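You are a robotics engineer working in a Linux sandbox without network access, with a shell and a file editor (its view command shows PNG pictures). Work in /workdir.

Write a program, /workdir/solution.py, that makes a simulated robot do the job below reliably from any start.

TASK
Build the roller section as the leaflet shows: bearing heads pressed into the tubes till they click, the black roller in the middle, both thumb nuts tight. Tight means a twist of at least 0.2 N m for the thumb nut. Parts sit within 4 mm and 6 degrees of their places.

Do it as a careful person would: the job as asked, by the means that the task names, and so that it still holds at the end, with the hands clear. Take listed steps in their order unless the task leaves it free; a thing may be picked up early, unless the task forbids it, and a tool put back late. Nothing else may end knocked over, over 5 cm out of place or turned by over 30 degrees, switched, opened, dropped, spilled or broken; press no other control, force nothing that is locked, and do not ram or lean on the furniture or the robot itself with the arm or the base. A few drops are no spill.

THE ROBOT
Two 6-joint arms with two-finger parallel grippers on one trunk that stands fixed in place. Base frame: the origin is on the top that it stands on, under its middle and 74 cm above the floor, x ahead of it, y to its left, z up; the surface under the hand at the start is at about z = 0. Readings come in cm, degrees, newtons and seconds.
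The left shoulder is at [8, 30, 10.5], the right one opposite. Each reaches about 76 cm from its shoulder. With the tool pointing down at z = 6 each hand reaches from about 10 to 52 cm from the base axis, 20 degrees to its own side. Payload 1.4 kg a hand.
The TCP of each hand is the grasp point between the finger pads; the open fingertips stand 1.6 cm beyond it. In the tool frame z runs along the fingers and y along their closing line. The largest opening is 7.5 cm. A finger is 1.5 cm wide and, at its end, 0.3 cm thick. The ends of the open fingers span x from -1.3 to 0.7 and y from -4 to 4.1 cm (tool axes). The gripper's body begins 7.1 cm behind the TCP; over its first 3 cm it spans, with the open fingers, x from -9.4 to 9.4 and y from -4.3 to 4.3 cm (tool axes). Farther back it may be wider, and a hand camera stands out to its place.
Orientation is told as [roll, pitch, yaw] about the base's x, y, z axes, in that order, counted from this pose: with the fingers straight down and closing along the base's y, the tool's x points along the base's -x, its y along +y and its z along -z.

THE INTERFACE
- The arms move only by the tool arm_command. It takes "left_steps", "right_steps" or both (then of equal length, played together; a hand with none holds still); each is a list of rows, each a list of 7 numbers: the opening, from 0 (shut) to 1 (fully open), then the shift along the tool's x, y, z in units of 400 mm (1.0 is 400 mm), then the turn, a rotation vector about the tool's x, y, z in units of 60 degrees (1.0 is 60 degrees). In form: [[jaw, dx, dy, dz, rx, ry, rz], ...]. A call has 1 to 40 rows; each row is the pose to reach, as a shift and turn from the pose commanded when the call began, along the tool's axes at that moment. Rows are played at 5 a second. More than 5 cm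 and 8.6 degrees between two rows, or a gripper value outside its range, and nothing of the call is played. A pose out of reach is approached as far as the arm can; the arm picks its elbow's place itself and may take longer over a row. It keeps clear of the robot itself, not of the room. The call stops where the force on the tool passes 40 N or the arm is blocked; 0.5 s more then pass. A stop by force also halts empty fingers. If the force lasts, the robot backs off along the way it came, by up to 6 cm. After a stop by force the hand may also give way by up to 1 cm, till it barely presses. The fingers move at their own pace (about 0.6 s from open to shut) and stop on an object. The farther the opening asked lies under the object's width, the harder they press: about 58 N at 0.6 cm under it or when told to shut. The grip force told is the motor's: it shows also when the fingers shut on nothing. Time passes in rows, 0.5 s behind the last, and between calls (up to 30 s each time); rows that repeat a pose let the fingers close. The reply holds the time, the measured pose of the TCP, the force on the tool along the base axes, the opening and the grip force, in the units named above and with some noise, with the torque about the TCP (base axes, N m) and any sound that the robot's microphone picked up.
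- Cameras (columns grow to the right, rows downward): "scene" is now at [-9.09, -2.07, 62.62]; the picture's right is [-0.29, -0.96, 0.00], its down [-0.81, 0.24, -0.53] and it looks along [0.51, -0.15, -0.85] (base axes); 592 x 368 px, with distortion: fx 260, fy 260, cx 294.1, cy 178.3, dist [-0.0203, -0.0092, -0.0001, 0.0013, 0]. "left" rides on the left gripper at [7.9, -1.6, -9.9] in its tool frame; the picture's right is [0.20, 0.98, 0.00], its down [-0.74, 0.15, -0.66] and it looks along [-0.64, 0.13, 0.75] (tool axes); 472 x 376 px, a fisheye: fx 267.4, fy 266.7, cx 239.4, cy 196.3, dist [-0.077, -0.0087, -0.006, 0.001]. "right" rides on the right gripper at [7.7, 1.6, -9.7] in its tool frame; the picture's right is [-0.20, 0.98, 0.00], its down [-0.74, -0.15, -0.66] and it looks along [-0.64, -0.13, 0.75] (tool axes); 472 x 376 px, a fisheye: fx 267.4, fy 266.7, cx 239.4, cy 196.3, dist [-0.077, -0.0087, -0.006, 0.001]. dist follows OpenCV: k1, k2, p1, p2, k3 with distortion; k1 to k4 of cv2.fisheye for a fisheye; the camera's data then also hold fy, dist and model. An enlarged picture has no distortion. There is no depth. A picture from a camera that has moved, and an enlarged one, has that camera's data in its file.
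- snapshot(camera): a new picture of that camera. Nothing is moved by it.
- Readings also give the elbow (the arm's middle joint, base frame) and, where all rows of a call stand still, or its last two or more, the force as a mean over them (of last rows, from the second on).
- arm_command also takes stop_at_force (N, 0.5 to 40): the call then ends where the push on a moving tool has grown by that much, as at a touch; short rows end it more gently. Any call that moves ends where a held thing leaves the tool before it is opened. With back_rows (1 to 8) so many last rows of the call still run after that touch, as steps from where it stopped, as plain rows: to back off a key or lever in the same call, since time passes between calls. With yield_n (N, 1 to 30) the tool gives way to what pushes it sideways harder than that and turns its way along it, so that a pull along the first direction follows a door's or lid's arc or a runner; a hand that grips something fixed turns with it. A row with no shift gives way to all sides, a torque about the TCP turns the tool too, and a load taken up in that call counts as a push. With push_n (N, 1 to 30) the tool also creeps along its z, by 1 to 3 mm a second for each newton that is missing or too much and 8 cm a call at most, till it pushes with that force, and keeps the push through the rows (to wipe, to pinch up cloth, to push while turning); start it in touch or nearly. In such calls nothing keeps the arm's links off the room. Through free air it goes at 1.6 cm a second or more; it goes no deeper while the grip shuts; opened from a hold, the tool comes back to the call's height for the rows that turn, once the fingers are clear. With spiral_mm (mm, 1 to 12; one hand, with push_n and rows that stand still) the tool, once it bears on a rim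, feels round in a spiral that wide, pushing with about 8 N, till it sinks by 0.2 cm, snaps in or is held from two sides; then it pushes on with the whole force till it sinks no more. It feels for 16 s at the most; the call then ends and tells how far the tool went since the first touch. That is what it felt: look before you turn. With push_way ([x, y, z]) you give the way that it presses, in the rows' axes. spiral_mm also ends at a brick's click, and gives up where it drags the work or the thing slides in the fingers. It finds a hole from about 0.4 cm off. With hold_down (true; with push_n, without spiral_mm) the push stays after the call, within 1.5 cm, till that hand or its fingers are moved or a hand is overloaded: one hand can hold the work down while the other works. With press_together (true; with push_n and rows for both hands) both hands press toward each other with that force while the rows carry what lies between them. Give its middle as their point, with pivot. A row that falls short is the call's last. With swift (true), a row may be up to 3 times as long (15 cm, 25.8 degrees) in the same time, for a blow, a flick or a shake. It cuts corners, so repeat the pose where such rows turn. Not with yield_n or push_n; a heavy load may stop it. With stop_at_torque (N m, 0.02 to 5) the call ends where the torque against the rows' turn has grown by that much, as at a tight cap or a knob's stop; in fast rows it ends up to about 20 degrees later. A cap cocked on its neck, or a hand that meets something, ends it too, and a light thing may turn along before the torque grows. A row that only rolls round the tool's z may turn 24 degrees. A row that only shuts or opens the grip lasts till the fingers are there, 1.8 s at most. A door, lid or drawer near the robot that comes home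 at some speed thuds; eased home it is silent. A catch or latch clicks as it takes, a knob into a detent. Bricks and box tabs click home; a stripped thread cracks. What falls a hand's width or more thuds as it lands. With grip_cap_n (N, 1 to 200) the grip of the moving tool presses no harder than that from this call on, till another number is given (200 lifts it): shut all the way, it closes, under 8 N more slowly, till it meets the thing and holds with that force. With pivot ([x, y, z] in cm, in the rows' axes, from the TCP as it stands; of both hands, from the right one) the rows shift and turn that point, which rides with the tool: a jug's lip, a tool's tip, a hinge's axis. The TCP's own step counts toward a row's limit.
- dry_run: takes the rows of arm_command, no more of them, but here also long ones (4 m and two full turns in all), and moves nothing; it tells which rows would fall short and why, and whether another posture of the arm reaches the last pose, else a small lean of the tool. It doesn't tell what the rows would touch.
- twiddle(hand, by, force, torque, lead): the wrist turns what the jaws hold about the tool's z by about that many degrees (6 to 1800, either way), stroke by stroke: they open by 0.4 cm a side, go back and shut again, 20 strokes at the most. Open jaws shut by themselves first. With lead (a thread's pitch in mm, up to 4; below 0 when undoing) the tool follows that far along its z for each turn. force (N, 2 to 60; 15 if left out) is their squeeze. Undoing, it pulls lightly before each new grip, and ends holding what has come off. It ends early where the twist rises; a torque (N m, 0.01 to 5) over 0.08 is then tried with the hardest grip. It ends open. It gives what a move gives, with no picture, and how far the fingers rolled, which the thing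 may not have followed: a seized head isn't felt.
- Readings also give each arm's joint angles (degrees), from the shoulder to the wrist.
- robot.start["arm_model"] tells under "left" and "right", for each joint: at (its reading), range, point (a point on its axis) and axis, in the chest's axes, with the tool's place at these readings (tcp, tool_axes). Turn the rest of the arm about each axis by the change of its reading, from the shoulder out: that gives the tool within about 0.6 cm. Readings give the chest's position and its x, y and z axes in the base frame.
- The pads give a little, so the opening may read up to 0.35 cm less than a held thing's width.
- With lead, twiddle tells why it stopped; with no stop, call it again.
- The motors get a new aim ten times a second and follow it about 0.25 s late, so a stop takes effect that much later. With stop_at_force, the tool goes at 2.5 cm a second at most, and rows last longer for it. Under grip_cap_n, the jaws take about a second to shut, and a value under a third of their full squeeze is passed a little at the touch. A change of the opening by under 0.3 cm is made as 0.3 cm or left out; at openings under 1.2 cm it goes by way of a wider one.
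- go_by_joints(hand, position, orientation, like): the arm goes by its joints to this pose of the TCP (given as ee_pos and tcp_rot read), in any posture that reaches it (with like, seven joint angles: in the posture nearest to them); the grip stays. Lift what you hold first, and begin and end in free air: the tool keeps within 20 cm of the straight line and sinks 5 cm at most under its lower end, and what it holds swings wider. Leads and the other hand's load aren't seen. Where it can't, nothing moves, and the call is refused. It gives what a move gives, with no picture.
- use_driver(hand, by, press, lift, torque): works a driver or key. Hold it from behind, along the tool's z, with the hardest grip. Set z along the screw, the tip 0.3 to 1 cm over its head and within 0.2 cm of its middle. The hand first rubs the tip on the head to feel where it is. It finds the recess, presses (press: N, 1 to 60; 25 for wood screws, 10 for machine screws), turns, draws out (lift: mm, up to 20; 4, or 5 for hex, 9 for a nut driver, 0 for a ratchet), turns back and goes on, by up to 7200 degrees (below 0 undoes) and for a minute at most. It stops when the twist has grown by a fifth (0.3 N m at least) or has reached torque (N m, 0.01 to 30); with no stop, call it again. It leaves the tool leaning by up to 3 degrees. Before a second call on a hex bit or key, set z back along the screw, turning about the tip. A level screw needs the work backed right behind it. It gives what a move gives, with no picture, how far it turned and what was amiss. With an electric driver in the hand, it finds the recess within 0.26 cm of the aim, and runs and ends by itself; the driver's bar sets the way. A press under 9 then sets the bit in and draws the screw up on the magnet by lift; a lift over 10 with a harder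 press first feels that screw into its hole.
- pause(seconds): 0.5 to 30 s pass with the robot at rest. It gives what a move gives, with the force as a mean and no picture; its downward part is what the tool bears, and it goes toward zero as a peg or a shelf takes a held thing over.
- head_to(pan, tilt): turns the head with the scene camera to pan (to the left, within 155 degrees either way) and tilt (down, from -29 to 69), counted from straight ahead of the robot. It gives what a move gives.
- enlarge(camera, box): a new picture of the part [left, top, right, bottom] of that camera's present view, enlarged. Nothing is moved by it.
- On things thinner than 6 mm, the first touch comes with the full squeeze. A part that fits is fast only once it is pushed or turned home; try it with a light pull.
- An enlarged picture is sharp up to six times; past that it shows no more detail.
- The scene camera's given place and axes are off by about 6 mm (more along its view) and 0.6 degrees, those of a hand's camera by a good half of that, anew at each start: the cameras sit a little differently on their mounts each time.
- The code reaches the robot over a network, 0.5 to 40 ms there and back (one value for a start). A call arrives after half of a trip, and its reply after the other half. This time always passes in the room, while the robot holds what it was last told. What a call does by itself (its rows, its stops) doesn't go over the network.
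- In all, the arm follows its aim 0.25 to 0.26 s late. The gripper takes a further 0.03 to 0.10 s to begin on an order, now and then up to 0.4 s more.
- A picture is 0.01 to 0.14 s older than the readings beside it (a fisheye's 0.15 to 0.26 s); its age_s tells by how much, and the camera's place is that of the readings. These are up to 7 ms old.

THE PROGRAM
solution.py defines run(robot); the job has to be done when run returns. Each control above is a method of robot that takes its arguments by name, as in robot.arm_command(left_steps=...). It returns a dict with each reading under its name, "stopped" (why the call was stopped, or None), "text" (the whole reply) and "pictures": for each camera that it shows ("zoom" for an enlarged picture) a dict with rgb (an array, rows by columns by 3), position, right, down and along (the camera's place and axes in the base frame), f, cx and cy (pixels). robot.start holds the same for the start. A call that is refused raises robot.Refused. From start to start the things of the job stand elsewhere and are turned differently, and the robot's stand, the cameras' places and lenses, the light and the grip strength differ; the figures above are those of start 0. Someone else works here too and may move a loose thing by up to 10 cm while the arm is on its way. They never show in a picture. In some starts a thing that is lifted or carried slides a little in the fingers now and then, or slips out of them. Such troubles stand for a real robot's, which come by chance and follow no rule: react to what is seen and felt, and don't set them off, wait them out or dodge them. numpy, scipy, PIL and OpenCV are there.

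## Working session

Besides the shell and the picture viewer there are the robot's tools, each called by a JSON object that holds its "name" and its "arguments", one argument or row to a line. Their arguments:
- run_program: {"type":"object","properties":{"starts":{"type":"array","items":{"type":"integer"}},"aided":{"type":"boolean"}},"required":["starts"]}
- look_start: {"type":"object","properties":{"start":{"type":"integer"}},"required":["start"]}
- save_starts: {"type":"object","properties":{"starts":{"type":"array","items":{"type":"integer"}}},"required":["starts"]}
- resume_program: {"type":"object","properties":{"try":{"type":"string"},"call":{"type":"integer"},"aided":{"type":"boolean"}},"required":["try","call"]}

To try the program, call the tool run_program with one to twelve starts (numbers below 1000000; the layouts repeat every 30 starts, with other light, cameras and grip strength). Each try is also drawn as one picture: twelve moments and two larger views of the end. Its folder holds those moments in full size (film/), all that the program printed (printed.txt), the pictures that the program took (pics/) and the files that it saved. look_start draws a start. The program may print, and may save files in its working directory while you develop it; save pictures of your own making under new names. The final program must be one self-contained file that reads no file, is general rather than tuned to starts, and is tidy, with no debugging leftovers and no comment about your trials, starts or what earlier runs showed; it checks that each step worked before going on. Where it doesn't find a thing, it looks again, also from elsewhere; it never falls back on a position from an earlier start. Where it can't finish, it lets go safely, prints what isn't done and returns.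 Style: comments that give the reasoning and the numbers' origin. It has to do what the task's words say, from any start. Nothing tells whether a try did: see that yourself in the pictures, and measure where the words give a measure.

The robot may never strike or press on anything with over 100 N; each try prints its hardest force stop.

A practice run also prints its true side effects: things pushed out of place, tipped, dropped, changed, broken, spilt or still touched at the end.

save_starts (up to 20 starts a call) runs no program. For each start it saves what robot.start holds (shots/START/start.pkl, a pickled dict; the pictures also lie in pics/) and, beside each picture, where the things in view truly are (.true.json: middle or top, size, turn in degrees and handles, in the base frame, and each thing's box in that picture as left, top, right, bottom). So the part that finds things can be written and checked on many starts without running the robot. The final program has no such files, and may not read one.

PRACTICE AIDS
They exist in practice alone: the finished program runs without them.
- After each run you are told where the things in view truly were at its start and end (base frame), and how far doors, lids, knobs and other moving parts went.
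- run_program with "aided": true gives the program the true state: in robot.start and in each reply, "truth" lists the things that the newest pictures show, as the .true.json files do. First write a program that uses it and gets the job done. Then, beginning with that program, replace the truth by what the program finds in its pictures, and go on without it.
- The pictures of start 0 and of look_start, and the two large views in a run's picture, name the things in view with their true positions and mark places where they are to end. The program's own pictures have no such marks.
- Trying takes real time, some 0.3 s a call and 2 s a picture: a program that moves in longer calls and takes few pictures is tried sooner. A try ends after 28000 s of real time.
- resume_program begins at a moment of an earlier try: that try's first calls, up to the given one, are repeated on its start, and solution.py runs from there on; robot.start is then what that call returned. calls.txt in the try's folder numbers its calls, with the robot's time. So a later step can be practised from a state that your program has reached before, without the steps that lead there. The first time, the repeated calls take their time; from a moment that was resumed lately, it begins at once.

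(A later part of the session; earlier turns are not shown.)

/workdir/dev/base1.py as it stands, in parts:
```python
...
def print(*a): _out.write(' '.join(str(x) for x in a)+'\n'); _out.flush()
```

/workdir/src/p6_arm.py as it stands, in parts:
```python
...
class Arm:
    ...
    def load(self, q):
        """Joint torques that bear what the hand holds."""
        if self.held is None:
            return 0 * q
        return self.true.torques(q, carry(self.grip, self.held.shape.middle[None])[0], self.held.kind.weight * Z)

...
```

```bash
cd /workdir && cat src/p9*.py; cat dev/dbg.py
```

```text
# ---------------------------------------------------------------- the job

ROLLER_HEIGHT = NOTCH_FLOOR + AXLE_RADIUS
GUIDE_TOP = WALL_TOP + 2 * GUIDE_HALF[0]
NUT_DROP = .6       # a nut slips this far over its stud's tip before the thread takes
# The leaflet's steps: each part with its seat in the frame. The roller farthest from the robot comes first.
STEPS = ([(name, shapes[2], pose((x * NOTCH_PITCH, 0, ROLLER_HEIGHT), 90 * DEG * X)) for name, shapes, x in (
             ('the first steel roller', STEEL, 1), ('the black roller', BLACK, 0), ('the second steel roller', STEEL, -1))]
         + [(f'the {name} guide', GUIDE, pose(side * STUD * Y + (GUIDE_TOP - GUIDE_HALF[0]) * Z, 90 * DEG * Y))
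            for name, side in (('first', 1), ('second', -1))]
         + [(f'the {name} thumb nut', NUT, pose(side * STUD + GUIDE_TOP * Z)) for name, side in (('first', 1), ('second', -1))])
PRESSING_HAND = Shape([rod(2.6, (0, 6)), rod(4, (6, 12)), rod(7, (12, 30))], pitch=9)    # room kept over a tube
STUD_ROOM = Shape([rod(.9, (WALL_TOP, STUD_TOP + .3), at=side * STUD[:2]) for side in (1, -1)], pitch=9)
# Where a part does not go in at once, places round the first aim are tried, as far apart as a bevel catches.
AROUND = pose(np.vstack([np.zeros((2, 3)), .2 * circle(4), .35 * circle(6)]))
TIGHT = .4          # N m; twice what is asked, since friction blurs the twist that is felt by about 0.1
STROKE_STEP, STROKE_OPENING = 4 * DEG, 4.6


def heads_in(tube):
    return (STEEL if tube.shape in STEEL else BLACK).index(tube.shape)


def off_upright(weight):
    return lambda arm, q, tools: weight * angle(tools[:, :3, 2], -Z)


class Job(Hands):

    def __init__(self, robot):
        super().__init__(robot)
        self.done = 0

    # Putting a part into its seat, which is a pose in the frame of another thing, the base.

    def see_seat(self, arm, base, seat, points):
        """Where a hand's camera has a seat. One picture shows it and the held part, so the arm's errors drop out."""
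        around = carry(base.T @ seat, points[:, None] + 2.6 * circle(8)).reshape(-1, 3)
        fixed = base is self.frame
        view = self.close_up(arm, np.vstack([arm.held.skin(), around]) if arm.held else around, 6 if fixed else .8)
        if arm.held:
            self.check_grip(arm, view)
        sight = self.sight(view, base, spread(.15, .3) if fixed else spread(.4, 1))
        if not sight.clear:
            raise Setback(f'the {base.name} is not where it should be')
        return (sight.T if fixed else nearest_turn(sight.T, base.T)) @ seat

    def line_up(self, arm, base, seat, points, height):
        """Bring some points of the held part to a height over their places; returns the seat's pose."""
        for _ in range(3):
            T = self.see_seat(arm, base, seat, points)
            T = T if arm.held.shape is GUIDE else nearest_turn(T, arm.held.T)
            tool = shifted(T, height * Z) @ inverse(arm.grip)
            far = norm(gap(tool, arm.tool())[:3]) > .6
            if far:
                arm.slide(shifted(tool, .2 * Z), .1)
            arm.settle(tool, carry(arm.grip, points))
            if not far:
                break
        return T

    def descents(self, arm, base, seats, points, above, below):
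        """Lower the held part toward one seat after the other, and tell each time how high its points stay."""
        for seat in seats:
            T = self.line_up(arm, base, seat, points, above)
            arm.slide(shifted(T, below * Z) @ inverse(arm.grip), .06)
            self.check_grip(arm)
            note('  descent', arm.held.name, (carry(arm.held.T, points) - carry(T, points)).ravel(), self.reply[arm.hand + '_contact_force'])
            yield (carry(arm.held.T, points) - carry(T, points))[:, 2].max()
            arm.slide(shifted(T, (above + .4) * Z) @ inverse(arm.grip), .1)

    def insert(self, arm, seats, points, above, below):
        """Lower the held part till it is down; on an edge it would stay more than 1 cm higher."""
        if not any(height < max(below, 0) + .6 for height in self.descents(arm, self.frame, seats, points, above, below)):
            raise Setback(f'the {arm.held.name} does not go into its place')

    # Bearing heads.

    def head_goal(self, mouth, in_the_way):
        def wrist_load(arm, q, tools):      # the wrist is soft: a push should pass close by its joints
            return norm(arm.true.torques(q, Z, 30 * Z)[:, 3:])

        return Goal(mouth @ KINDS[HEAD].turns, [self.right], PLUG + .9, wrist_load, in_the_way)

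    def plan_press(self, tube):
        """Where the left hand is to stand a tube, open end up, so that the right one can press a head into it."""
        upright = pose((TUBE_END + AXLE_TOP) * Z) @ FLIPS[1:] if heads_in(tube) else pose(TUBE_END * Z) @ FLIPS
        plans = []
        for spot in self.spots(4, (40, 32), 6):
            mouth = pose(spot + upright[0, :3, 3] + TUBE_END * Z)
            stand = Goal(shifted(upright, spot)[:, None] @ tube.kind.turns, [self.left], 2,
                         in_the_way=[Thing(PRESSING_HAND, mouth)])
            costs, poses = self.rate(self.left, tube, stand)
            best = costs.argmin()
            if np.isfinite(costs[best]):
                q = self.left.true.backward(poses[best] @ tube.kind.grasps.poses[best])
                press = self.head_goal(mouth, [Thing(tube.shape, poses[best]),
                                               Cloud(self.left.true.balls(q, 2 * TUBE_RADIUS) + (0, 0, 0, .5))])
                plans.append((costs[best] + self.rate(self.right, tube, press, KINDS[HEAD].grasps)[0].min(), stand, press))
        if not any(np.isfinite(plan[0]) for plan in plans):
            raise Setback('there is no room to press')
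        note('plans', np.array([plan[0] for plan in plans]))
        return min(plans, key=lambda plan: plan[0] + self.setbacks * RANDOM.random())[1:]

    def press_head(self, tube):
        left, right = self.arms
        self.in_stock(HEAD)
        stand, press = self.plan_press(tube)
        self.fetch(tube, stand, pick=False)
        head = self.handiest(HEAD, press)
        self.fetch(head, press)
        self.fetch(tube, stand)
        self.fetch(head, press)         # it was put aside if the tube needed both hands
        self.lower(left, stand)
        left.busy = True
        left.push(-3 * Z, left.grip[:3, 3])
        end = FLIPS[int(tube.T[2, 2] < 0)] @ pose(TUBE_END * Z)
        self.hover(right, self.head_goal(tube.T @ end, self.body(left)))
        # The plug's tapered end goes in freely; its last 0.4 cm need the push.
        if not any(height < .7 and self.click_home(right)
                   for height in self.descents(right, tube, end @ AROUND[:6], -PLUG * Z[None], PLUG + .3, .2)):
            raise Setback('the bearing head does not click home')
        self.things.remove(head)
        tube.T = tube.T @ end @ pose(-TUBE_END * Z)
        tube.shape = (STEEL if tube.shape in STEEL else BLACK)[heads_in(tube) + 1]
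        left.grip = inverse(left.tool()) @ tube.T
        self.let_go(right, tube)
        left.busy = False
        right.park()
        left.draw_off(2 * Z, .15)
        self.check_grip(left)
        checkpoint(self, 'pressed')

    def click_home(self, arm):
        """Push harder by steps till the click is heard, at about 22 N; the robot stops by itself at 40 N."""
        self.heard = ''
        for force in (10, 18, 24, 29, 33, 37):
            stop = arm.push(-force * Z, arm.grip[:3, 3])
            note('  push', force, arm.held.T[:3, 3], self.reply[arm.hand + '_contact_force'], self.heard)
            if 'snap' in self.heard or stop:
                break
        return 'snap' in self.heard

    # Each of the next three leaves a part in its seat, still held, and returns the arm.

    def lay_roller(self, shape, seat):
        roller = max(self.in_stock(*(STEEL if shape in STEEL else BLACK)[::-1]),
                     key=lambda tube: (heads_in(tube), -tube.T[0, 3]))
        while heads_in(roller) < 2:
            self.press_head(roller)
        goal = Goal((self.frame.T @ seat @ FLIPS)[:, None] @ roller.kind.turns, self.arms, 2.8, off_upright(2),
                    [Thing(STUD_ROOM, self.frame.T)])
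        arm = self.fetch(roller, goal)
        seat = inverse(self.frame.T) @ self.hover(arm, goal)
        # The hubs, of radius 1.2, have 0.2 cm of play between the walls; they stay over them while it is lined up.
        self.insert(arm, seat @ pose(np.outer((0, 0, .15, -.15, .3, -.3), Z)), np.outer((-WALL_IN, WALL_IN), Z),
                    WALL_TOP + 1.2 + .25 - ROLLER_HEIGHT, -.3)
        return arm

    def lay_guide(self, shape, seat):
        stud = STUD * np.sign(seat[1, 3] * STUD[1])

        def off_stud(arm, q, tools):        # held at the stud's hole, that hole is steered best
            return .3 * norm(tools[:, :2, 3] - carry(self.frame.T, stud[None])[0, :2])

        goal = Goal((self.frame.T @ seat @ FLIPS)[:, None] @ KINDS[shape].turns, self.arms, LIFT + .4, off_stud)
        arm = self.fetch(self.handiest(shape, goal), goal)
        seat = inverse(self.frame.T) @ self.hover(arm, goal)
        hole, pin = carry(inverse(seat), np.array([stud, stud * (-1, 1, 1)]) + WALL_TOP * Z)
        self.insert(arm, AROUND @ seat, np.array([hole, hole, hole, pin]), STUD_TOP - WALL_TOP + .3, PIN_TOP - WALL_TOP + .5)
        # On its stud it can only swing; a degree is 0.13 cm at the pin.
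        swings = pose(stud) @ spin(Z, np.array([0, 0, 1.5, -1.5, 3, -3]) * DEG) @ pose(-stud)
        self.insert(arm, swings @ seat, np.array([hole, pin]), PIN_TOP - WALL_TOP + .3, -.3)
        return arm

    def lay_nut(self, shape, seat):
        """Its small drop is felt, not seen: a first touch beside the hole tells how high the stud's tip is."""
        seat = shifted(seat, (STUD_TOP - NUT_DROP - GUIDE_TOP) * Z)
        goal = Goal(self.frame.T @ seat @ KINDS[shape].turns, self.arms, NUT_DROP + 1.2, off_upright(6))
        arm = self.fetch(self.handiest(shape, goal), goal)
        self.hover(arm, goal)
        # A touch toward one of the fingers cannot turn the nut between them.
        beside = pose(.55 * unit((inverse(self.frame.T) @ arm.tool())[:3, 1] * (X + Y)))
        face, heights = arm.grip[None, :3, 3], []
        for _ in self.descents(arm, self.frame, [beside, *AROUND, beside] @ seat, np.zeros((1, 3)), NUT_DROP + .3, -.4):
            heights.append(carry(arm.tool(), face)[0, 2])
            note('  touch', heights[-1])
            if heights[-1] < max(heights) - .6 * NUT_DROP:
                return arm
        raise Setback('the thumb nut does not go over its stud')

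    # Tightening.

    def plan_strokes(self, nut, T, arms):
        """The arm and the tool poses of the longest clockwise stroke about a nut's seat.

        The fingers stand beside the wrist's axis, so all joints take part. Far out, the hand has to lean.
        """
        plans = []
        for arm in arms:
            for lean in range(-30, 31, 5):
                # The fingertips stay 0.9 cm over the guide and reach the knurl all along the nut's way.
                hold = pose(1.25 * Z, (180 - lean) * DEG * Y) @ pose(-1.25 * Z)
                tools = T @ spin(-Z, np.arange(0, 4 * np.pi, STROKE_STEP)) @ hold
                q = arm.true.backward(tools)
                good = np.minimum(arm.true.slack(q), arm.true.slack(arm.true.backward(backed(tools, 3)))) > 4 * DEG
                good[1:] &= np.abs(np.diff(q, axis=0)).max(1) < 2 * STROKE_STEP
                good[good] = arm.room(q[good], self.surroundings(nut), STROKE_OPENING) > .3
                run = max(np.split(np.arange(len(good)), np.flatnonzero(~good)), key=len)[1:]
                plans.append((len(run) * STROKE_STEP - 3 * abs(lean) * DEG if len(run) > 8 else -np.inf, arm, tools[run]))
        merit, arm, tools = max(plans, key=lambda plan: plan[0])
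        if np.isinf(merit):
            raise Setback('no hand can turn the thumb nut')
        note('strokes', arm.hand, len(tools) * STROKE_STEP / DEG, angle(tools[0, :3, 2], -Z) / DEG, T[:3, 3])
        return arm, tools

    def stroke(self, arm, path, drags):
        """Turn the held nut along a path till it is tight; `drags` gathers the twists felt while it runs free.

        The twist is the wrist's spring times its lag. On the guide it grows by only 0.013 N m a degree, so
        steps of 32 degrees, and of 8 once it grows, do not overshoot much.
        """
        at, twist = 0, TIGHT / 2
        while at < len(path) - 1 and twist < TIGHT:
            to = at + (2 if twist > TIGHT / 4 else 8)
            arm.follow(path[at:to + 1], force=-1.5 * Z)     # a light push lets the thread take
            felt = STIFFNESS[5] * (arm.aim[5] - arm.motors[5])
            at, twist = to, felt - np.median(drags)
            note('   twist', at, felt, twist, (arm.tool()[:3, 3] - arm.true.forward(path[min(at, len(path) - 1)])[:3, 3]))
            if twist < TIGHT / 4:
                drags.append(felt)
        return min(at, len(path) - 1), twist >= TIGHT

    def tighten(self, nut, seat):
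        """Screw a nut down, stroke by stroke, till two grips in a row find it tight."""
        arm, tools = self.plan_strokes(nut, self.frame.T @ seat, self.arms)
        self.free(arm)
        arm.opening = STROKE_OPENING
        self.move(arm, backed(tools[len(tools) // 2], 3))
        T = self.see_seat(arm, self.frame, seat, np.zeros((1, 3)))
        tools = self.plan_strokes(nut, T, [arm])[1]
        self.move(arm, backed(tools[0], 3))
        arm.slide(backed(tools[0], .3), .15)
        # The way back is a little higher, since a fast hand sags.
        path, way_back = arm.true.backward(tools), arm.true.backward(backed(tools, .3))
        drags, turned, tight = [STIFFNESS[5] * FRICTION[5] + .05] * 3, 0, 0
        while tight < 2:
            if turned > 2 * np.pi * 13:     # it needs 7 turns at most, at a pitch of 0.1 cm
                raise Setback('the thumb nut does not get tight')
            arm.settle(tools[0], within=.15, tries=2, upright=1)
            arm.jaws(0)
            if abs(arm.width() + PAD_GIVE - 2 * NUT_RADIUS) > .4:
                raise Setback('the fingers missed the thumb nut')
            at, stopped = self.stroke(arm, path, drags)
            turned, tight = turned + at * STROKE_STEP, tight + 1 if stopped else 0
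            note('  stroke', turned / DEG, tight, np.median(drags), true_error(nut, self.frame.T @ seat), true_error(self.frame))
            arm.relax()
            arm.jaws(STROKE_OPENING)
            arm.follow(np.vstack([arm.q(), way_back[at::-1]]), 1.6)
        arm.draw_off(-STAND_OFF * arm.tool()[:3, 2])
        nut.T = T
        if self.locate(self.close_up(arm, nut.skin(), 3), nut, spread(.3, 2)) and nut.T[2, 3] > T[2, 3] + .45:
            raise Setback('the thumb nut has jammed above the guide')

    # The whole.

    def seated(self, shape, seat):
        """The part that sits in a seat, if any; one that rests on an edge is 1.4 cm too high or more."""
        ends = carry(self.frame.T @ seat, shape.ends)
        return next((part for part in self.all_of(shape) if not self.holder(part)
                     and cdist(ends, carry(part.T, shape.ends)).min(1).max() < 1.2), None)

    def next_step(self):
        _, shape, seat = STEPS[self.done]
        part = self.seated(shape, seat)
        if not part:
            arm = {GUIDE: self.lay_guide, NUT: self.lay_nut}.get(shape, self.lay_roller)(shape, seat)
            part = arm.held
            self.let_go(arm, part)
            if not (self.locate(self.close_up(arm, part.skin(), 2), part, spread(.3, 2)) and self.seated(shape, seat)):
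                raise Setback(f'the {part.name} has not stayed in its place')
        if shape is NUT:
            checkpoint(self, 'nut on')
            self.tighten(part, seat)
        self.done += 1
        self.things.remove(part)
        self.frame.shape = Assembly([(FRAME, pose())] + [step[1:] for step in STEPS[:self.done]])
        checkpoint(self, f'done {self.done}')

    def build(self):
        """Each step, and each new try at one, begins with a fresh look at everything."""
        while self.done < len(STEPS) and self.setbacks < 8:
            try:
                if self.setbacks:
                    self.withdraw()
                self.take_stock()
                for arm in self.arms:
                    if not arm.calibrated:
                        self.calibrate(arm)
                        checkpoint(self, 'calibrated')
                self.next_step()
                self.setbacks = 0
            except Setback as setback:
                print(f'{STEPS[self.done][0]}: {setback}')
                note('SETBACK', setback)
                self.setbacks += 1

    def wind_up(self):
        """Put down what is held, and take the hands away."""
        for attempt in range(4):
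            try:
                if attempt or self.setbacks:
                    self.withdraw()
                for arm in self.arms:
                    if arm.held and attempt > 1:        # no good place is in reach: set it down where it is
                        arm.draw_off(-(arm.held.skin()[:, 2].min() - BOARD_TOP / 2) * Z)
                        self.let_go(arm, arm.held)
                    self.free(arm)
                return self.survey()
            except Setback as setback:
                print(f'clearing up: {setback}')
        return None


def run(robot):
    job = Job(robot)
    job.build()
    view = job.wind_up()
    if job.done < len(STEPS):
        print('Not done:', ', '.join(step[0] for step in STEPS[job.done:]))
    elif view is None or not job.stands(view, job.frame, 3):
        print('All steps were done, but the last look does not confirm the result.')
    else:
        print('The roller section is built.')
# ---- development only
import pickle as _pk, time as _tm, traceback as _tb
np.set_printoptions(precision=2,suppress=True,linewidth=220)
_out=open('out.txt','w'); _S={'t':0,'n':0,'truth':None,'p':0}; _LOG=[]; _VIEWS=[]; _FITS=[]
def note(*a):
    _out.write(f"[{_S['n']}|{_S['t']:.0f}] "+' '.join(f'{x:.2f}' if isinstance(x,(float,np.floating)) else str(x) for x in a)+'\n'); _out.flush()
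class _Proxy:
    def __init__(s,robot): s._r=robot; s.start=robot.start; s.Refused=robot.Refused; _LOG.append(('start',{},_strip(robot.start))); _S['truth']=robot.start.get('truth')
    def __getattr__(s,name):
        def f(**k):
            _S['n']+=1
            try: r=getattr(s._r,name)(**k)
            except s.Refused as e:
                note('REFUSED',name,str(e)[:300]); _LOG.append((name,k,{'refused':str(e)})); raise
            _S['t']=r.get('time_s',_S['t']); _S['truth']=r.get('truth',_S['truth']); _LOG.append((name,k,_strip(r)))
            ex=[l for l in r['text'].split('\n') if l and not l.startswith(('left_','right_','time_s','chest','head pan')) and 'joints allow a turn' not in l]
            _S['p']+=len(r.get('pictures') or {})
            if name not in('snapshot','enlarge') and ex and not (len(ex)==1 and len(ex[0])<0): note('  >',name,' / '.join(ex)[:400])
            return r
        return f
def _strip(r): return {k:({c:{a:(b.shape if a=='rgb' else b) for a,b in p.items()} for c,p in v.items()} if k=='pictures' else v) for k,v in r.items()}
_vi=View.__init__
def _vinit(s,picture,T,balls=np.zeros((0,4))):
    _vi(s,picture,T,balls); s.id=len(_VIEWS); p=dict(picture)
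    if 'position' not in p: cv2.imwrite(f'survey{s.id}.png',p['rgb'][...,::-1]); p['rgb']=f'survey{s.id}.png'
    else: p['rgb']=_S['p']
    _VIEWS.append((p,T,balls.astype(np.float32)))
View.__init__=_vinit
for _k,_l in (('STEEL',STEEL),('BLACK',BLACK)):
    for _i,_s in enumerate(_l): _s.key=f'{_k}[{_i}]'
for _k in ('FRAME','HEAD','GUIDE','NUT','BOARD','BLOCK','LEAFLET','LEAFLET_FOOT'): globals()[_k].key=_k
def true_of(thing,T=None):
    m=carry(thing.T if T is None else T,thing.shape.middle[None])[0]; n={'steel tube':'steel','black tube':'rubber'}.get(thing.kind.name,thing.kind.name) if thing.kind else 'roller frame'
    c=[t for t in _S['truth'] or [] if n in t['name'] and 'centre' in t]
    return (min(c,key=lambda t:norm(np.array(t['centre'])-m)),m) if c else (None,m)
def true_error(thing,T=None):
    t,m=true_of(thing,T)
    return '' if t is None else f"err{(m-t['centre']).round(2)} t{t['tilt']}"
class _P(_pk.Pickler):
    def persistent_id(s,o):
        if isinstance(o,Shape) and hasattr(o,'key'): return o.key
        if isinstance(o,_Proxy): return 'robot'
def checkpoint(job,label=''):
    r=job.reply; job.reply={k:v for k,v in r.items() if k!='pictures'}; note('CHECKPOINT',label)
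    with open(f"ck{_S['n']}.pkl",'wb') as f: _P(f).dump(job)
    job.reply=r
def restore(robot,blob):
    import io,base64,zlib
    class U(_pk.Unpickler):
        def persistent_load(s,k): return robot if k=='robot' else eval(k)
        def find_class(s,m,n): return globals()[n] if isinstance(globals().get(n),type) and not m.startswith(('numpy','scipy')) else super().find_class(m,n)
    return U(io.BytesIO(zlib.decompress(base64.b64decode(blob)))).load()
import sys as _sys,types as _ty
_m=_sys.modules['_sol']=_ty.ModuleType('_sol')
for _k,_v in list(globals().items()):
    if isinstance(_v,type) and _v.__module__==globals().get('__name__','builtins'): _v.__module__='_sol'; setattr(_m,_k,_v)
def _name(shape):
    if isinstance(shape,Assembly): return f'ASM({len(shape.parts)-1})'
    return getattr(shape,'key',None) or next((k for k,v in globals().items() if v is shape),None)
_fit=fit
def fit(view,shape,guess,cov,others=(),search=True):
    s=_fit(view,shape,guess,cov,others,search)
    if isinstance(_VIEWS[view.id][0]['rgb'],int): _FITS.append(dict(view=view.id,n=_S['n'],shape=_name(shape),guess=guess,cov=cov,others=[(_name(o.shape),o.T) for o in others],T=s.T,edges=s.edges,colour=s.colour,count=s.count,search=search))
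    return s
_EXTRA={'follow':[]}
_follow=Arm.follow
def _f(s,path,pace=1.,force=0*Z):
    w0=s.way.copy(); _follow(s,path,pace,force); q=s.q()
    _EXTRA['follow'].append(dict(n=_S['n'],hand=s.hand,q0=path[0],goal=path[-1],q=q,way=s.way.copy(),way0=w0,burden=s.burden(q),load=s.load(q),lag=s.aim-s.motors,trim=s.trim.copy(),pace=pace,force=force,sure=s.aim_sure,
        held=s.held.name if s.held else '',miss=gap(s.true.forward(q),s.true.forward(path[-1])),last=path[-1]-refined(path)[-4:][0],by=_sys._getframe(1).f_code.co_name))
Arm.follow=_f
RESUME=globals().get('RESUME')
_run=run
def run(robot):
    t=_tm.time()
    try: _run(_Proxy(robot))
    except BaseException: note(_tb.format_exc()); print(_tb.format_exc()[-600:])
    finally:
        note('real',_tm.time()-t,'cpu',_tm.process_time()); _pk.dump(dict(log=_LOG,views=_VIEWS,fits=_FITS,extra=_EXTRA),open('dbg.pkl','wb'))
```

```bash
cd /workdir && grep -h "commanded pose" runs/027_start*/out.txt | cut -c1-330 | head -20; echo; grep -h "  > " runs/027_start*/out.txt | sed -e 's/^\[[0-9|]*\] *//' | sed -e 's/[0-9.-]\+/N/g' | sort | uniq -c | sort -rn | head -30 | cut -c1-300; cat tmp/w.py; cat tmp/fake.py
```

```text
[96|179]   > arm_command stopped in row 13 (left hand): the held thing left the tool; the commanded pose is now the measured one
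[97|180] SETBACK the left arm stopped: stopped in row 13 (left hand): the held thing left the tool; the commanded pose is now the measured one
[413|737]   > arm_command stopped in row 8 (right hand): the held thing left the tool; the commanded pose is now the measured one
[414|738] SETBACK the right arm stopped: stopped in row 8 (right hand): the held thing left the tool; the commanded pose is now the measured one
[317|580]   > arm_command stopped in row 12 (left hand): the held thing left the tool; the commanded pose is now the measured one
[318|582] SETBACK the left arm stopped: stopped in row 12 (left hand): the held thing left the tool; the commanded pose is now the measured one
[612|1117]   > arm_command stopped in row 5 (right hand): the held thing left the tool; the commanded pose is now the measured one
[613|1118] SETBACK the right arm stopped: stopped in row 5 (right hand): the held thing left the tool; the commanded pose is now the measured one
[694|1320]   > arm_command stopped in row 11 (right hand): the held thing left the tool; the commanded pose is now the measured one
[695|1321] SETBACK the right arm stopped: stopped in row 11 (right hand): the held thing left the tool; the commanded pose is now the measured one
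[289|530]   > arm_command heard: thud / stopped in row 6 (right hand): the held thing left the tool; the commanded pose is now the measured one
[290|531] SETBACK the right arm stopped: stopped in row 6 (right hand): the held thing left the tool; the commanded pose is now the measured one
[560|1006]   > arm_command heard: thud / stopped in row 7 (right hand): the held thing left the tool; the commanded pose is now the measured one
[561|1008] SETBACK the right arm stopped: stopped in row 7 (right hand): the held thing left the tool; the commanded pose is now the measured one

     39 > arm_command heard: snap
      3 > arm_command stopped in row N (right hand): the held thing left the tool; the commanded pose is now the measured one
      2 > arm_command stopped in row N (left hand): the held thing left the tool; the commanded pose is now the measured one
      2 > arm_command heard: thud / stopped in row N (right hand): the held thing left the tool; the commanded pose is now the measured one
      1 > arm_command left hand out of reach, approached as far as the arm can: row N (row N: joint N at its end (N is at the shoulder); short by N cm and N degrees)
import sys,pickle,json,time,glob
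for f in sorted(glob.glob('/workdir/src/p[0-9]*.py')): exec(compile(open(f).read(),f,'exec'))
src=open('/workdir/tmp/v.py').read(); exec(src[src.index('np.set_print'):])
def note(*a): print(*[f'{x:.2f}' if isinstance(x,(float,np.floating)) else x for x in a])
class Run:
    def __init__(s,name):
        s.dir=glob.glob(f'/workdir/runs/{name}*')[0] if not glob.glob(f'/workdir/runs/{name}') else f'/workdir/runs/{name}'; d=pickle.load(open(s.dir+'/dbg.pkl','rb')); s.__dict__.update(d); s.start=int(s.dir.split('start')[1].split('_')[0])
    def picture(s,i):
        p=dict(s.views[i][0]); n=p['rgb']
        f=s.dir+'/'+n if isinstance(n,str) else sorted((f for f in glob.glob(f'{s.dir}/pics/*.png') if '/000_' not in f),key=lambda f:int(f.split('/')[-1].split('_')[0]))[n-1]
        p['rgb']=cv2.imread(f)[...,::-1].copy(); return p
    def view(s,i): return View(s.picture(i),*s.views[i][1:])
    def start_reply(s):
        r=dict(s.log[0][2]); r['pictures']={c:dict(p,rgb=np.zeros(p['rgb'],np.uint8)) for c,p in r['pictures'].items()}; return r
    def cell(s):
        class R: start=s.start_reply(); Refused=KeyError
        return Cell(R)
    def shape(s,n): return eval(n)
    def show(s,f,size=450,**k):
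        v=s.view(f['view']); return overlay(v,[(s.shape(f['shape']),f['T'])],others=[O(s.shape(n),T) for n,T in f['others'] if n],size=size,label=f"{f['n']} {f['shape']} {f['edges']:.2f} {f['colour']:.2f} {f['count']}",**k)
def tiles_of(d,first=0,n=8):
    fs=sorted(glob.glob(d+'/pics/*_zoom.png'),key=lambda f:int(f.split('/')[-1].split('_')[0]))[first:first+n]
    return [dict(json.load(open(f[:-3]+'json')),rgb=cv2.imread(f)[...,::-1].copy()) for f in fs]
def surveys(names):
    for name in names:
        d=f'/workdir/runs/{name}'; t=tiles_of(d); R=Run(name); yield R.start,View(stitched(t),camera_pose(t[0]),R.views[0][2])
SURVEYS=['013_start0','013_start2','013_start8','013_start14','013_start17','013_start18','012_start13']

def ASM(n): return Assembly([(FRAME,pose())]+[st[1:] for st in STEPS[:n]])
exec(open('/workdir/tmp/w.py').read())
import traceback
VERB=len(sys.argv)==2; LOG=[]
_note=note
def note(*a):
    if a[0] in('pick','hover','hand over','plans','strokes'): LOG.append(a)
    if VERB and 'settle' not in str(a[0]) and 'sight' not in str(a[0]): _note(f'[{F.t:.0f}]',*a)
def true_error(*a): return ''
def checkpoint(*a): pass
class Fake:
    Refused=KeyError
    def __init__(s,start):
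        s.start=start; s.r=dict(start,stopped=None,text=''); s.t=0; s.n=0
    def put(s,a,q):
        T=a.read.forward(q); s.r=dict(s.r); s.r[a.hand+'_ee_pos']=T[:3,3]; s.r[a.hand+'_tcp_rot']=Rotation.from_matrix(T[:3,:3]*(-1,1,-1)).as_euler('xyz',degrees=True); s.r['heard']=''
    def arm_command(s,left_steps=None,right_steps=None,**k):
        a=c.left if left_steps else c.right; rows=np.array(left_steps or right_steps); s.t+=.5+.2*len(rows); s.n+=1
        T=a.read.forward(a.aim)@pose(rows[-1,1:4]*40,rows[-1,4:]*60*DEG); q=a.read.backward(T); q=q-a.load(q)/STIFFNESS
        if not s.pushing: s.put(a,q)
        w=rows[-1,0]*OPEN; s.r[a.hand+'_grip_width']=w if w>0 else s.w[a.hand]-.15
        if s.pushing: s.r=dict(s.r,heard='snap')
        return s.r
    pushing=False; w={}
    def go_by_joints(s,**k): return s.r
    def pause(s,seconds): s.t+=1; return s.r
FRICTION*=0; LOAD_FRICTION*=0; SAG*=0; PLAY[:]=1e-7
_take=Hands.take
def take(s,arm,thing,grasp,width): F.w[arm.hand]=width; _take(s,arm,thing,grasp,width)
Hands.take=take
_push=Arm.push
def push(s,*a,**k):
    F.pushing=True; r=_push(s,*a,**k); F.pushing=False; return r
Arm.push=push
Cell.sight=lambda s,view,thing,cov: Sight(thing.T,cov,1,1,99)
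def lay_nut(s,shape,seat):
    seat = shifted(seat, (STUD_TOP - NUT_DROP - GUIDE_TOP) * Z)
    goal = Goal(s.frame.T @ seat @ KINDS[shape].turns, s.arms, NUT_DROP + 1.2, off_upright(6))
    arm = s.fetch(s.handiest(shape, goal), goal); s.hover(arm, goal); LOG.append(('pick',arm.hand,'deg',0,angle(arm.tool()[:3,2],-Z)/DEG))
    next(s.descents(arm, s.frame, [seat], np.zeros((1, 3)), NUT_DROP + .3, -0.)); return arm
Job.lay_nut=lay_nut
def stroke(s,arm,path,drags):
    arm.follow(path[:3]); s.held=None; return 2,True
Job.stroke=stroke
_ps=Job.plan_strokes
def ps(s,nut,T,arms):
    for a in arms: F.w[a.hand]=2.62
    return _ps(s,nut,T,arms)
Job.plan_strokes=ps
def look(s,arm,box=None): F.t+=1; return 1
Cell.look=look
def build(s):
    global c,F
    F=Fake(pickle.load(open(f'/workdir/shots/{s}/start.pkl','rb'))); c=Job(F); th=[]
    for a in c.arms: a.true.foot=nudged(a.read.foot,np.array([.5,0,0,0,-1*DEG,0]))
    for t in truth(s):
        if 'size' not in t: continue
        sh,T=tpose(t)
        if sh is None or any(x.shape is sh and norm(x.T[:3,3]-T[:3,3])<1 for x in th): continue
        if t['tilt']>5 and sh in(HEAD,NUT,GUIDE):
            m=np.array(t['centre']); ax=Z if sh is not GUIDE or t['tilt']<45 else None
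            axis=spin(Z,RANDOM.uniform(0,6.3))[:3,0] if sh is not GUIDE else T[:3,2] if t['tilt']>45 else T[:3,1]
            T=pose(m)@spin(axis,t['tilt']*DEG)@pose(-m)@T
        th.append(Thing(sh,T))
    c.frame=[t for t in th if t.shape is FRAME][0]
    if c.frame.T[:3,0]@(1,-.3,0)<0: c.frame.T=c.frame.T@spin(Z,np.pi)
    B=[t for t in th if t.shape is BLACK[0]][0].T[:3,3]*(1,1,0); o=B-(29.9,14,0)
    th=[t for t in th if t.shape is not BOARD]+[Thing(BOARD,pose(o+(37.3,19.8,0))),Thing(BOARD,pose(o+(37.5,-35.5,0))),Thing(BLOCK,pose(o+(43,28,1.2))),Thing(LEAFLET,pose(o+(54.8,-8,0),LEAFLET_LEAN*DEG*Y))]
    c.things=th; c.missing=[]; c.leaflet=th.pop(); c.cradles=[t.T for t in th if t.shape in(STEEL[0],BLACK[0])]
    inv=pickle.load(open('/workdir/tmp/inv0.pkl','rb')); c.clutter=[Cloud(b+np.r_[o,0]) for b in inv['clutter']]
    g=np.array([(x,y,0,9.) for x in range(8,50,2) for y in range(-40,40,2)]); c.bare=g
    for a in c.arms: F.put(a,np.array([105*a.side,15,-5,62,0,0])*DEG); a.aim=np.array([105*a.side,15,-5,62,0,0])*DEG
    c.call('pause',seconds=1); return c
def brief():
    o=[]
    for a in LOG:
        if a[0]=='strokes': o.append(f'@{a[1][0].upper()}{a[2]:.0f}/{a[3]:.0f}'); continue
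        o.append('|' if a[0]=='plans' else f"{dict(pick='^',hover='v').get(a[0],'>>')}{a[1][0].upper()}{a[2].split()[-1][0]}{a[4] if a[0]=='pick' else a[3]:.0f}")
    LOG.clear(); return ' '.join(o)
for s in map(int,sys.argv[1:]):
    c=build(s); t=time.time()
    try:
        while c.done<7:
            c.next_step(); LOG.append(('plans',))
            for a in c.arms: a.park()
        e='ok'
    except Setback as x: e='SETBACK '+str(x)
    except Exception: e=traceback.format_exc()[-900:]
    print(s,e,f'sim {F.t:.0f} cpu {time.time()-t:.0f}',brief(),flush=True)
```

```bash
cd /workdir && for s in 0 2 5 8 13 14 17 18; do echo "== $s"; grep -h "SETBACK\|real " runs/027_start$s/out.txt | cut -c1-150 | head -24; done
```

```text
== 0
[47|90] SETBACK the frame was moved while it was looked at
[123|218] SETBACK the frame was moved while it was looked at
[690|1230] SETBACK the frame is not in sight
[700|1263] SETBACK the frame is not in sight
[710|1295] SETBACK the frame is not in sight
[720|1328] SETBACK the frame is not in sight
[730|1360] SETBACK the frame is not in sight
[740|1392] SETBACK the frame is not in sight
[750|1425] SETBACK the frame is not in sight
[760|1457] SETBACK the frame is not in sight
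[770|1489] real 3126.79 cpu 930.02
== 2
[80|146] SETBACK the frame was moved while it was looked at
[1151|2061] real 3710.44 cpu 534.91
== 5
[290|531] SETBACK the right arm stopped: stopped in row 6 (right hand): the held thing left the tool; the commanded pose is now the measured one
[561|1008] SETBACK the right arm stopped: stopped in row 7 (right hand): the held thing left the tool; the commanded pose is now the measured one
[991|1746] SETBACK the left arm stopped: fell short
[1270|2235] real 4318.26 cpu 606.47
== 8
[47|91] SETBACK the frame was moved while it was looked at
[1156|2143] real 3840.95 cpu 520.51
== 13
[97|180] SETBACK the left arm stopped: stopped in row 13 (left hand): the held thing left the tool; the commanded pose is now the measured one
[370|658] SETBACK the fingers missed the bearing head
[414|738] SETBACK the right arm stopped: stopped in row 8 (right hand): the held thing left the tool; the commanded pose is now the measured one
[1307|2198] real 3678.58 cpu 284.47
== 14
[318|582] SETBACK the left arm stopped: stopped in row 12 (left hand): the held thing left the tool; the commanded pose is now the measured one
[394|720] SETBACK the fingers missed the bearing head
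[418|760] SETBACK the fingers missed the bearing head
[441|813] SETBACK the fingers missed the bearing head
[464|846] SETBACK the fingers missed the bearing head
[487|880] SETBACK the fingers missed the bearing head
[510|914] SETBACK the fingers missed the bearing head
[533|947] SETBACK the fingers missed the bearing head
[544|953] real 1727.14 cpu 239.30
== 17
[47|88] SETBACK the frame was moved while it was looked at
[613|1118] SETBACK the right arm stopped: stopped in row 5 (right hand): the held thing left the tool; the commanded pose is now the measured one
[652|1201] SETBACK the fingers missed the side guide
[680|1272] SETBACK the fingers missed the side guide
[695|1321] SETBACK the right arm stopped: stopped in row 11 (right hand): the held thing left the tool; the commanded pose is now the measured one
[773|1454] SETBACK no hand can get at the side guide
[783|1486] SETBACK no hand can get at the side guide
[793|1518] SETBACK no hand can get at the side guide
[803|1551] SETBACK no hand can get at the side guide
[813|1583] SETBACK no hand can get at the side guide
[1160|2222] SETBACK the fingers missed the thumb nut
[1184|2299] SETBACK no hand can get at the thumb nut
[1196|2314] SETBACK no hand can get at the thumb nut
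[1206|2346] SETBACK no hand can get at the thumb nut
[1216|2379] SETBACK no hand can get at the thumb nut
[1569|2955] real 6519.28 cpu 1964.67
== 18
[47|86] SETBACK the frame was moved while it was looked at
[90|154] SETBACK the frame was moved while it was looked at
[133|221] SETBACK the frame was moved while it was looked at
[176|291] SETBACK the frame was moved while it was looked at
[219|360] SETBACK the frame was moved while it was looked at
[262|428] SETBACK the frame was moved while it was looked at
[305|500] SETBACK the frame was moved while it was looked at
[348|569] SETBACK the frame was moved while it was looked at
[358|574] real 942.89 cpu 233.94
```

```bash
cd /workdir && python - <<'E'
import json,glob
for f in sorted(glob.glob('shots/[0-3]/pics/*scene.true.json')):
    d=json.load(open(f))
    d=d if isinstance(d,list) else d.get('things',d)
    for t in d:
        if 'frame' in t['name'] or 'guide' in t['name'] or 'nut' in t['name']: print({k:v for k,v in t.items() if k!='box'})
    print()
E
cat tmp/h1.py; cat tmp/h2.py; cat tmp/v.py; tail -30 runs/027_start2/printed.txt
```

```text
{'name': 'roller frame', 'centre': [39.2, -6.9, 4.4], 'size': [18.0, 22.5, 8.7], 'yaw': -92.0, 'tilt': 0, 'foot_top_z': [0.0, 8.7]}
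{'name': 'side guide', 'centre': [29.4, -40.9, 2.4], 'size': [1.8, 22.5, 2.4], 'yaw': 98.0, 'tilt': 0, 'foot_top_z': [1.2, 3.6]}
{'name': 'side guide', 'centre': [37.9, -50.7, 2.1], 'size': [1.8, 22.5, 2.4], 'yaw': 113.0, 'tilt': 10, 'foot_top_z': [0.0, 4.2]}
{'name': 'thumb nut', 'centre': [28.9, 34.0, 1.2], 'size': [2.7, 2.7, 1.8], 'yaw': -170.0, 'tilt': 57, 'foot_top_z': [-0.7, 3.1]}
{'name': 'thumb nut', 'centre': [30.1, 24.5, 2.1], 'size': [2.7, 2.7, 1.8], 'yaw': 92.0, 'tilt': 0, 'foot_top_z': [1.2, 3.0]}

{'name': 'roller frame', 'centre': [31.8, -12.8, 4.4], 'size': [18.0, 22.5, 8.7], 'yaw': -102.0, 'tilt': 0, 'foot_top_z': [0.0, 8.7]}
{'name': 'side guide', 'centre': [33.0, -45.7, 2.4], 'size': [1.8, 22.5, 2.4], 'yaw': -90.0, 'tilt': 0, 'foot_top_z': [1.2, 3.6]}
{'name': 'side guide', 'centre': [27.0, -53.8, 2.4], 'size': [1.8, 22.5, 2.4], 'yaw': 113.0, 'tilt': 0, 'foot_top_z': [1.2, 3.6]}
{'name': 'thumb nut', 'centre': [37.4, 27.5, 2.1], 'size': [2.7, 2.7, 1.8], 'yaw': 97.0, 'tilt': 0, 'foot_top_z': [1.2, 3.0]}
{'name': 'thumb nut', 'centre': [28.4, 18.0, 2.1], 'size': [2.7, 2.7, 1.8], 'yaw': -161.0, 'tilt': 0, 'foot_top_z': [1.2, 3.0]}

{'name': 'roller frame', 'centre': [38.6, -9.0, 4.4], 'size': [18.0, 22.5, 8.7], 'yaw': -90.0, 'tilt': 0, 'foot_top_z': [0.0, 8.7]}
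{'name': 'side guide', 'centre': [48.5, -40.6, 2.4], 'size': [1.8, 22.5, 2.4], 'yaw': -90.0, 'tilt': 0, 'foot_top_z': [1.2, 3.6]}
{'name': 'side guide', 'centre': [23.3, -36.8, 1.2], 'size': [1.8, 22.5, 2.4], 'yaw': 0.0, 'tilt': 0, 'foot_top_z': [0.0, 2.4]}
{'name': 'thumb nut', 'centre': [40.6, 37.9, 0.9], 'size': [2.7, 2.7, 1.8], 'yaw': 106.0, 'tilt': 180, 'foot_top_z': [0.0, 1.8]}
{'name': 'thumb nut', 'centre': [33.1, 25.3, 2.1], 'size': [2.7, 2.7, 1.8], 'yaw': 84.0, 'tilt': 0, 'foot_top_z': [1.2, 3.0]}

{'name': 'roller frame', 'centre': [34.3, -4.5, 4.4], 'size': [18.0, 22.5, 8.7], 'yaw': -86.0, 'tilt': 0, 'foot_top_z': [0.0, 8.7]}
{'name': 'side guide', 'centre': [31.9, -36.3, 2.4], 'size': [1.8, 22.5, 2.4], 'yaw': -93.0, 'tilt': 0, 'foot_top_z': [1.2, 3.6]}
{'name': 'side guide', 'centre': [37.6, -42.6, 2.4], 'size': [1.8, 22.5, 2.4], 'yaw': 100.0, 'tilt': 0, 'foot_top_z': [1.2, 3.6]}
{'name': 'thumb nut', 'centre': [33.8, 34.0, 2.1], 'size': [2.7, 2.7, 1.8], 'yaw': 29.0, 'tilt': 0, 'foot_top_z': [1.2, 3.0]}
{'name': 'thumb nut', 'centre': [28.0, 31.1, 2.1], 'size': [2.7, 2.7, 1.8], 'yaw': 175.0, 'tilt': 0, 'foot_top_z': [1.2, 3.0]}

exec(open('/workdir/tmp/w.py').read())
import re
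def lastsurvey(R,k=-1):
    idx=[i for i,v in enumerate(R.views) if isinstance(v[0]['rgb'],str)]; return R.view(idx[k])
ims=[]
for name,n in (('027_start0',4),('027_start8',7)):
    R=Run(name); v=lastsurvey(R); 
    m=re.findall(r"\] frame [\d.]+ \[(.*?)\] \[(.*?)\]",open(R.dir+'/out.txt').read())[-1]; p,x=(np.array(a.split(),float) for a in m)
    T=pose(p*(1,1,0),np.arctan2(x[1],x[0])*Z); sh=ASM(n)
    s=fit(v,sh,T,spread(.5,1)); print(name,s.edges,s.colour,s.count,s.T[:3,3])
    s2=fit(v,sh,T,spread((.5,.5,.01),(.02,.02,1))); print('  planar',s2.edges,s2.colour,s2.T[:3,3])
    ims.append(overlay(v,[(sh,s.T)],size=800))
sheet(ims,cols=2)
exec(open('/workdir/tmp/w.py').read())
R=Run(sys.argv[1]); fs=sorted(glob.glob(R.dir+'/survey*.png'),key=lambda f:int(f.split('survey')[-1][:-4]))
calls={}
for f in R.fits: calls.setdefault(f['view'],f['n'])
n=int(sys.argv[2]); v=max(k for k,c in calls.items() if c<=n); f=[f for f in fs if int(f.split('survey')[-1][:-4])>v][0]; print(f)
cv2.imwrite('/workdir/tmp/m.png',cv2.resize(cv2.imread(f),None,fx=.7,fy=.7,interpolation=cv2.INTER_AREA))
import sys,pickle,json,time,glob
for f in ('p0_head','p1_geo','p2_shapes','p3_vision','p4_kin','p5_find'): exec(open(f'/workdir/src/{f}.py').read())
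np.set_printoptions(precision=2,suppress=True,linewidth=200)
def overlay(view,items,crop=True,k=None,others=(),size=470,label=''):
    im=view.rgb[...,::-1].copy()
    pts=[]
    for shape,T in items:
        p,n=view.edges(shape,T,[o for o in others if o.T is not T])
        if len(p)==0: continue
        uv=view.project(T,p); noise=np.hypot(.4,.015*view.scale(T)); m=view.offsets(uv,n,4*noise); pts.append((uv,n,abs(m)<2*noise))
    lo=np.zeros(2,int); hi=view.lens.size
    if crop and pts:
        a=np.vstack([p[0] for p in pts]); c=(a.min(0)+a.max(0))/2; h=(a.max(0)-a.min(0)).max()*.56+4
        lo=np.maximum(c-h,0).astype(int); hi=np.minimum(c+h,hi).astype(int)
    im=im[lo[1]:hi[1],lo[0]:hi[0]]
    k=k or size/max(im.shape[:2])
    im=cv2.resize(im,None,fx=k,fy=k,interpolation=cv2.INTER_CUBIC)
    for uv,n,ok in pts:
        for p,o in zip(uv,ok):
            q=((p-lo+.5)*k-.5)*16
            cv2.circle(im,(int(q[0]),int(q[1])),12,(0,255,0) if o else (0,0,255),-1,cv2.LINE_AA,4)
    cv2.putText(im,label,(3,12),0,.42,(255,0,255),1)
    return im
def sheet(ims,out='/workdir/tmp/m.png',cols=4):
    h=max(i.shape[0] for i in ims); w=max(i.shape[1] for i in ims); cols=min(cols,len(ims))
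    M=np.zeros(((len(ims)+cols-1)//cols*h,cols*w,3),np.uint8)
    for k,i in enumerate(ims): M[k//cols*h:k//cols*h+i.shape[0],k%cols*w:k%cols*w+i.shape[1]]=i
    cv2.imwrite(out,M)
def log(run): return pickle.load(open(glob.glob(f'/workdir/runs/{run}*/log.pkl')[0],'rb'))
def pics(run,cam=None): return [(k,list(r['pictures'].values())[0],r) for n,k,r in log(run) if n in('snapshot','enlarge') and cam in (None,k['camera'])]
def qread(ch,r,h): return ch.backward(ch.tool_reading(r,h))
def drawballs(v,B,im=None):
    im=v.rgb[...,::-1].copy() if im is None else im
    for b in B:
        X_=carry(inverse(v.T),b[None,:3])[0]
        if X_[2]<b[3]+.3: continue
        u=v.lens.pixels(X_); r=b[3]/norm(X_)*v.lens.focal[0]
        cv2.circle(im,(int(u[0]),int(u[1])),int(r+.5),(0,255,255),1)
    return im
def handview(ch,p,r,h):
    r=r['_read']; T=camera_pose(p); q=qread(ch,r,h); B=ch.balls(q,r[h+'_grip_width'])
    return View(p,T,B)
def refine(build,par,free,obs,iters=4,cov=spread(.3,.6)):
    """obs: list of [view,T]; build(par)->Shape"""
    for it in range(iters):
        sh=build(par); H=np.eye(len(free))/.3**2; g=np.zeros(len(free)); sc=[]
        shs=[build(dict(par,**{k:par[k]+1e-4})) for k in free]
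        for o in obs:
            v=o[0]; s=fit(v,sh,o[1],cov,search=it==0); o[1]=T=s.T; sc.append(s.edges)
            eye=(inverse(T)@v.T)[:3,3]
            def raw(s_):
                hid=s_.hides; s_.hides=lambda e,p,**k:np.zeros(len(p),bool); P=s_.outline(eye)[0]; del s_.hides; return P
            P0=raw(sh); P,n=v.edges(sh,T)
            if len(P)<8: continue
            idx=np.argmin(((P[:,None]-P0[None])**2).sum(-1),1)
            u=v.project(T,P); noise=np.hypot(.4,.015*v.scale(T)); w_=noise*(3.5 if it<iters/2 else 2); m=v.offsets(u,n,2*w_)
            w=np.maximum(1-(m/(2*w_))**2,0)**2*min(1,30/len(P))/noise**2
            D=[]
            for s_ in shs:
                Q=raw(s_); D.append(((v.project(T,Q[idx])-u)*n).sum(1)/1e-4 if len(Q)==len(P0) else np.zeros(len(P)))
            D=np.array(D).T; J=sensitivity(v,T,P,n)
            A=np.linalg.inv(J.T@(w[:,None]*J)+np.linalg.inv(cov)*.1); Bm=J.T@(w[:,None]*D)
            H+=D.T@(w[:,None]*D)-Bm.T@A@Bm; g+=D.T@(w*m)-Bm.T@A@(J.T@(w*m))
        d=np.linalg.solve(H,g)
        for k,x in zip(free,d): par[k]+=1.3*x
        print(it,round(np.mean(sc),3),{k:round(float(par[k]),3) for k in free})
    print('sd',np.sqrt(np.diag(np.linalg.inv(H))).round(3).tolist())
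    return par
def truth(s):
    th={}
    for c in ('scene','left','right'):
        for t in json.load(open(f'/workdir/shots/{s}/pics/000_{c}.true.json'))['things']: th[(t['name'],tuple(t['centre']))]=t
    return list(th.values())
def tpose(t):
    n=t['name']; c=np.array(t['centre']); y=t.get('yaw',0)*DEG
    if n=='roller frame': return FRAME,pose(c*(1,1,0),(0,0,y+90*DEG))
    if n=='bearing head': return HEAD,pose(c-Z*(AXLE_TOP-PLUG)/2)
    if 'roller tube' in n: return (STEEL[0] if 'steel' in n else BLACK[0]),pose(c,(0,0,y))@spin(X,90*DEG)
    if n=='side guide': return GUIDE,pose(c,(0,0,y+90*DEG))@spin(Y,-90*DEG)
    if n=='thumb nut': return NUT,pose(c-Z*.9)
    if 'board' in n: return BOARD,pose(c*(1,1,0),(0,0,y+90*DEG))
    return None,None
class O:
    def __init__(s,shape,T): s.shape,s.T=shape,T
the first steel roller: the frame was moved while it was looked at
The roller section is built.
```

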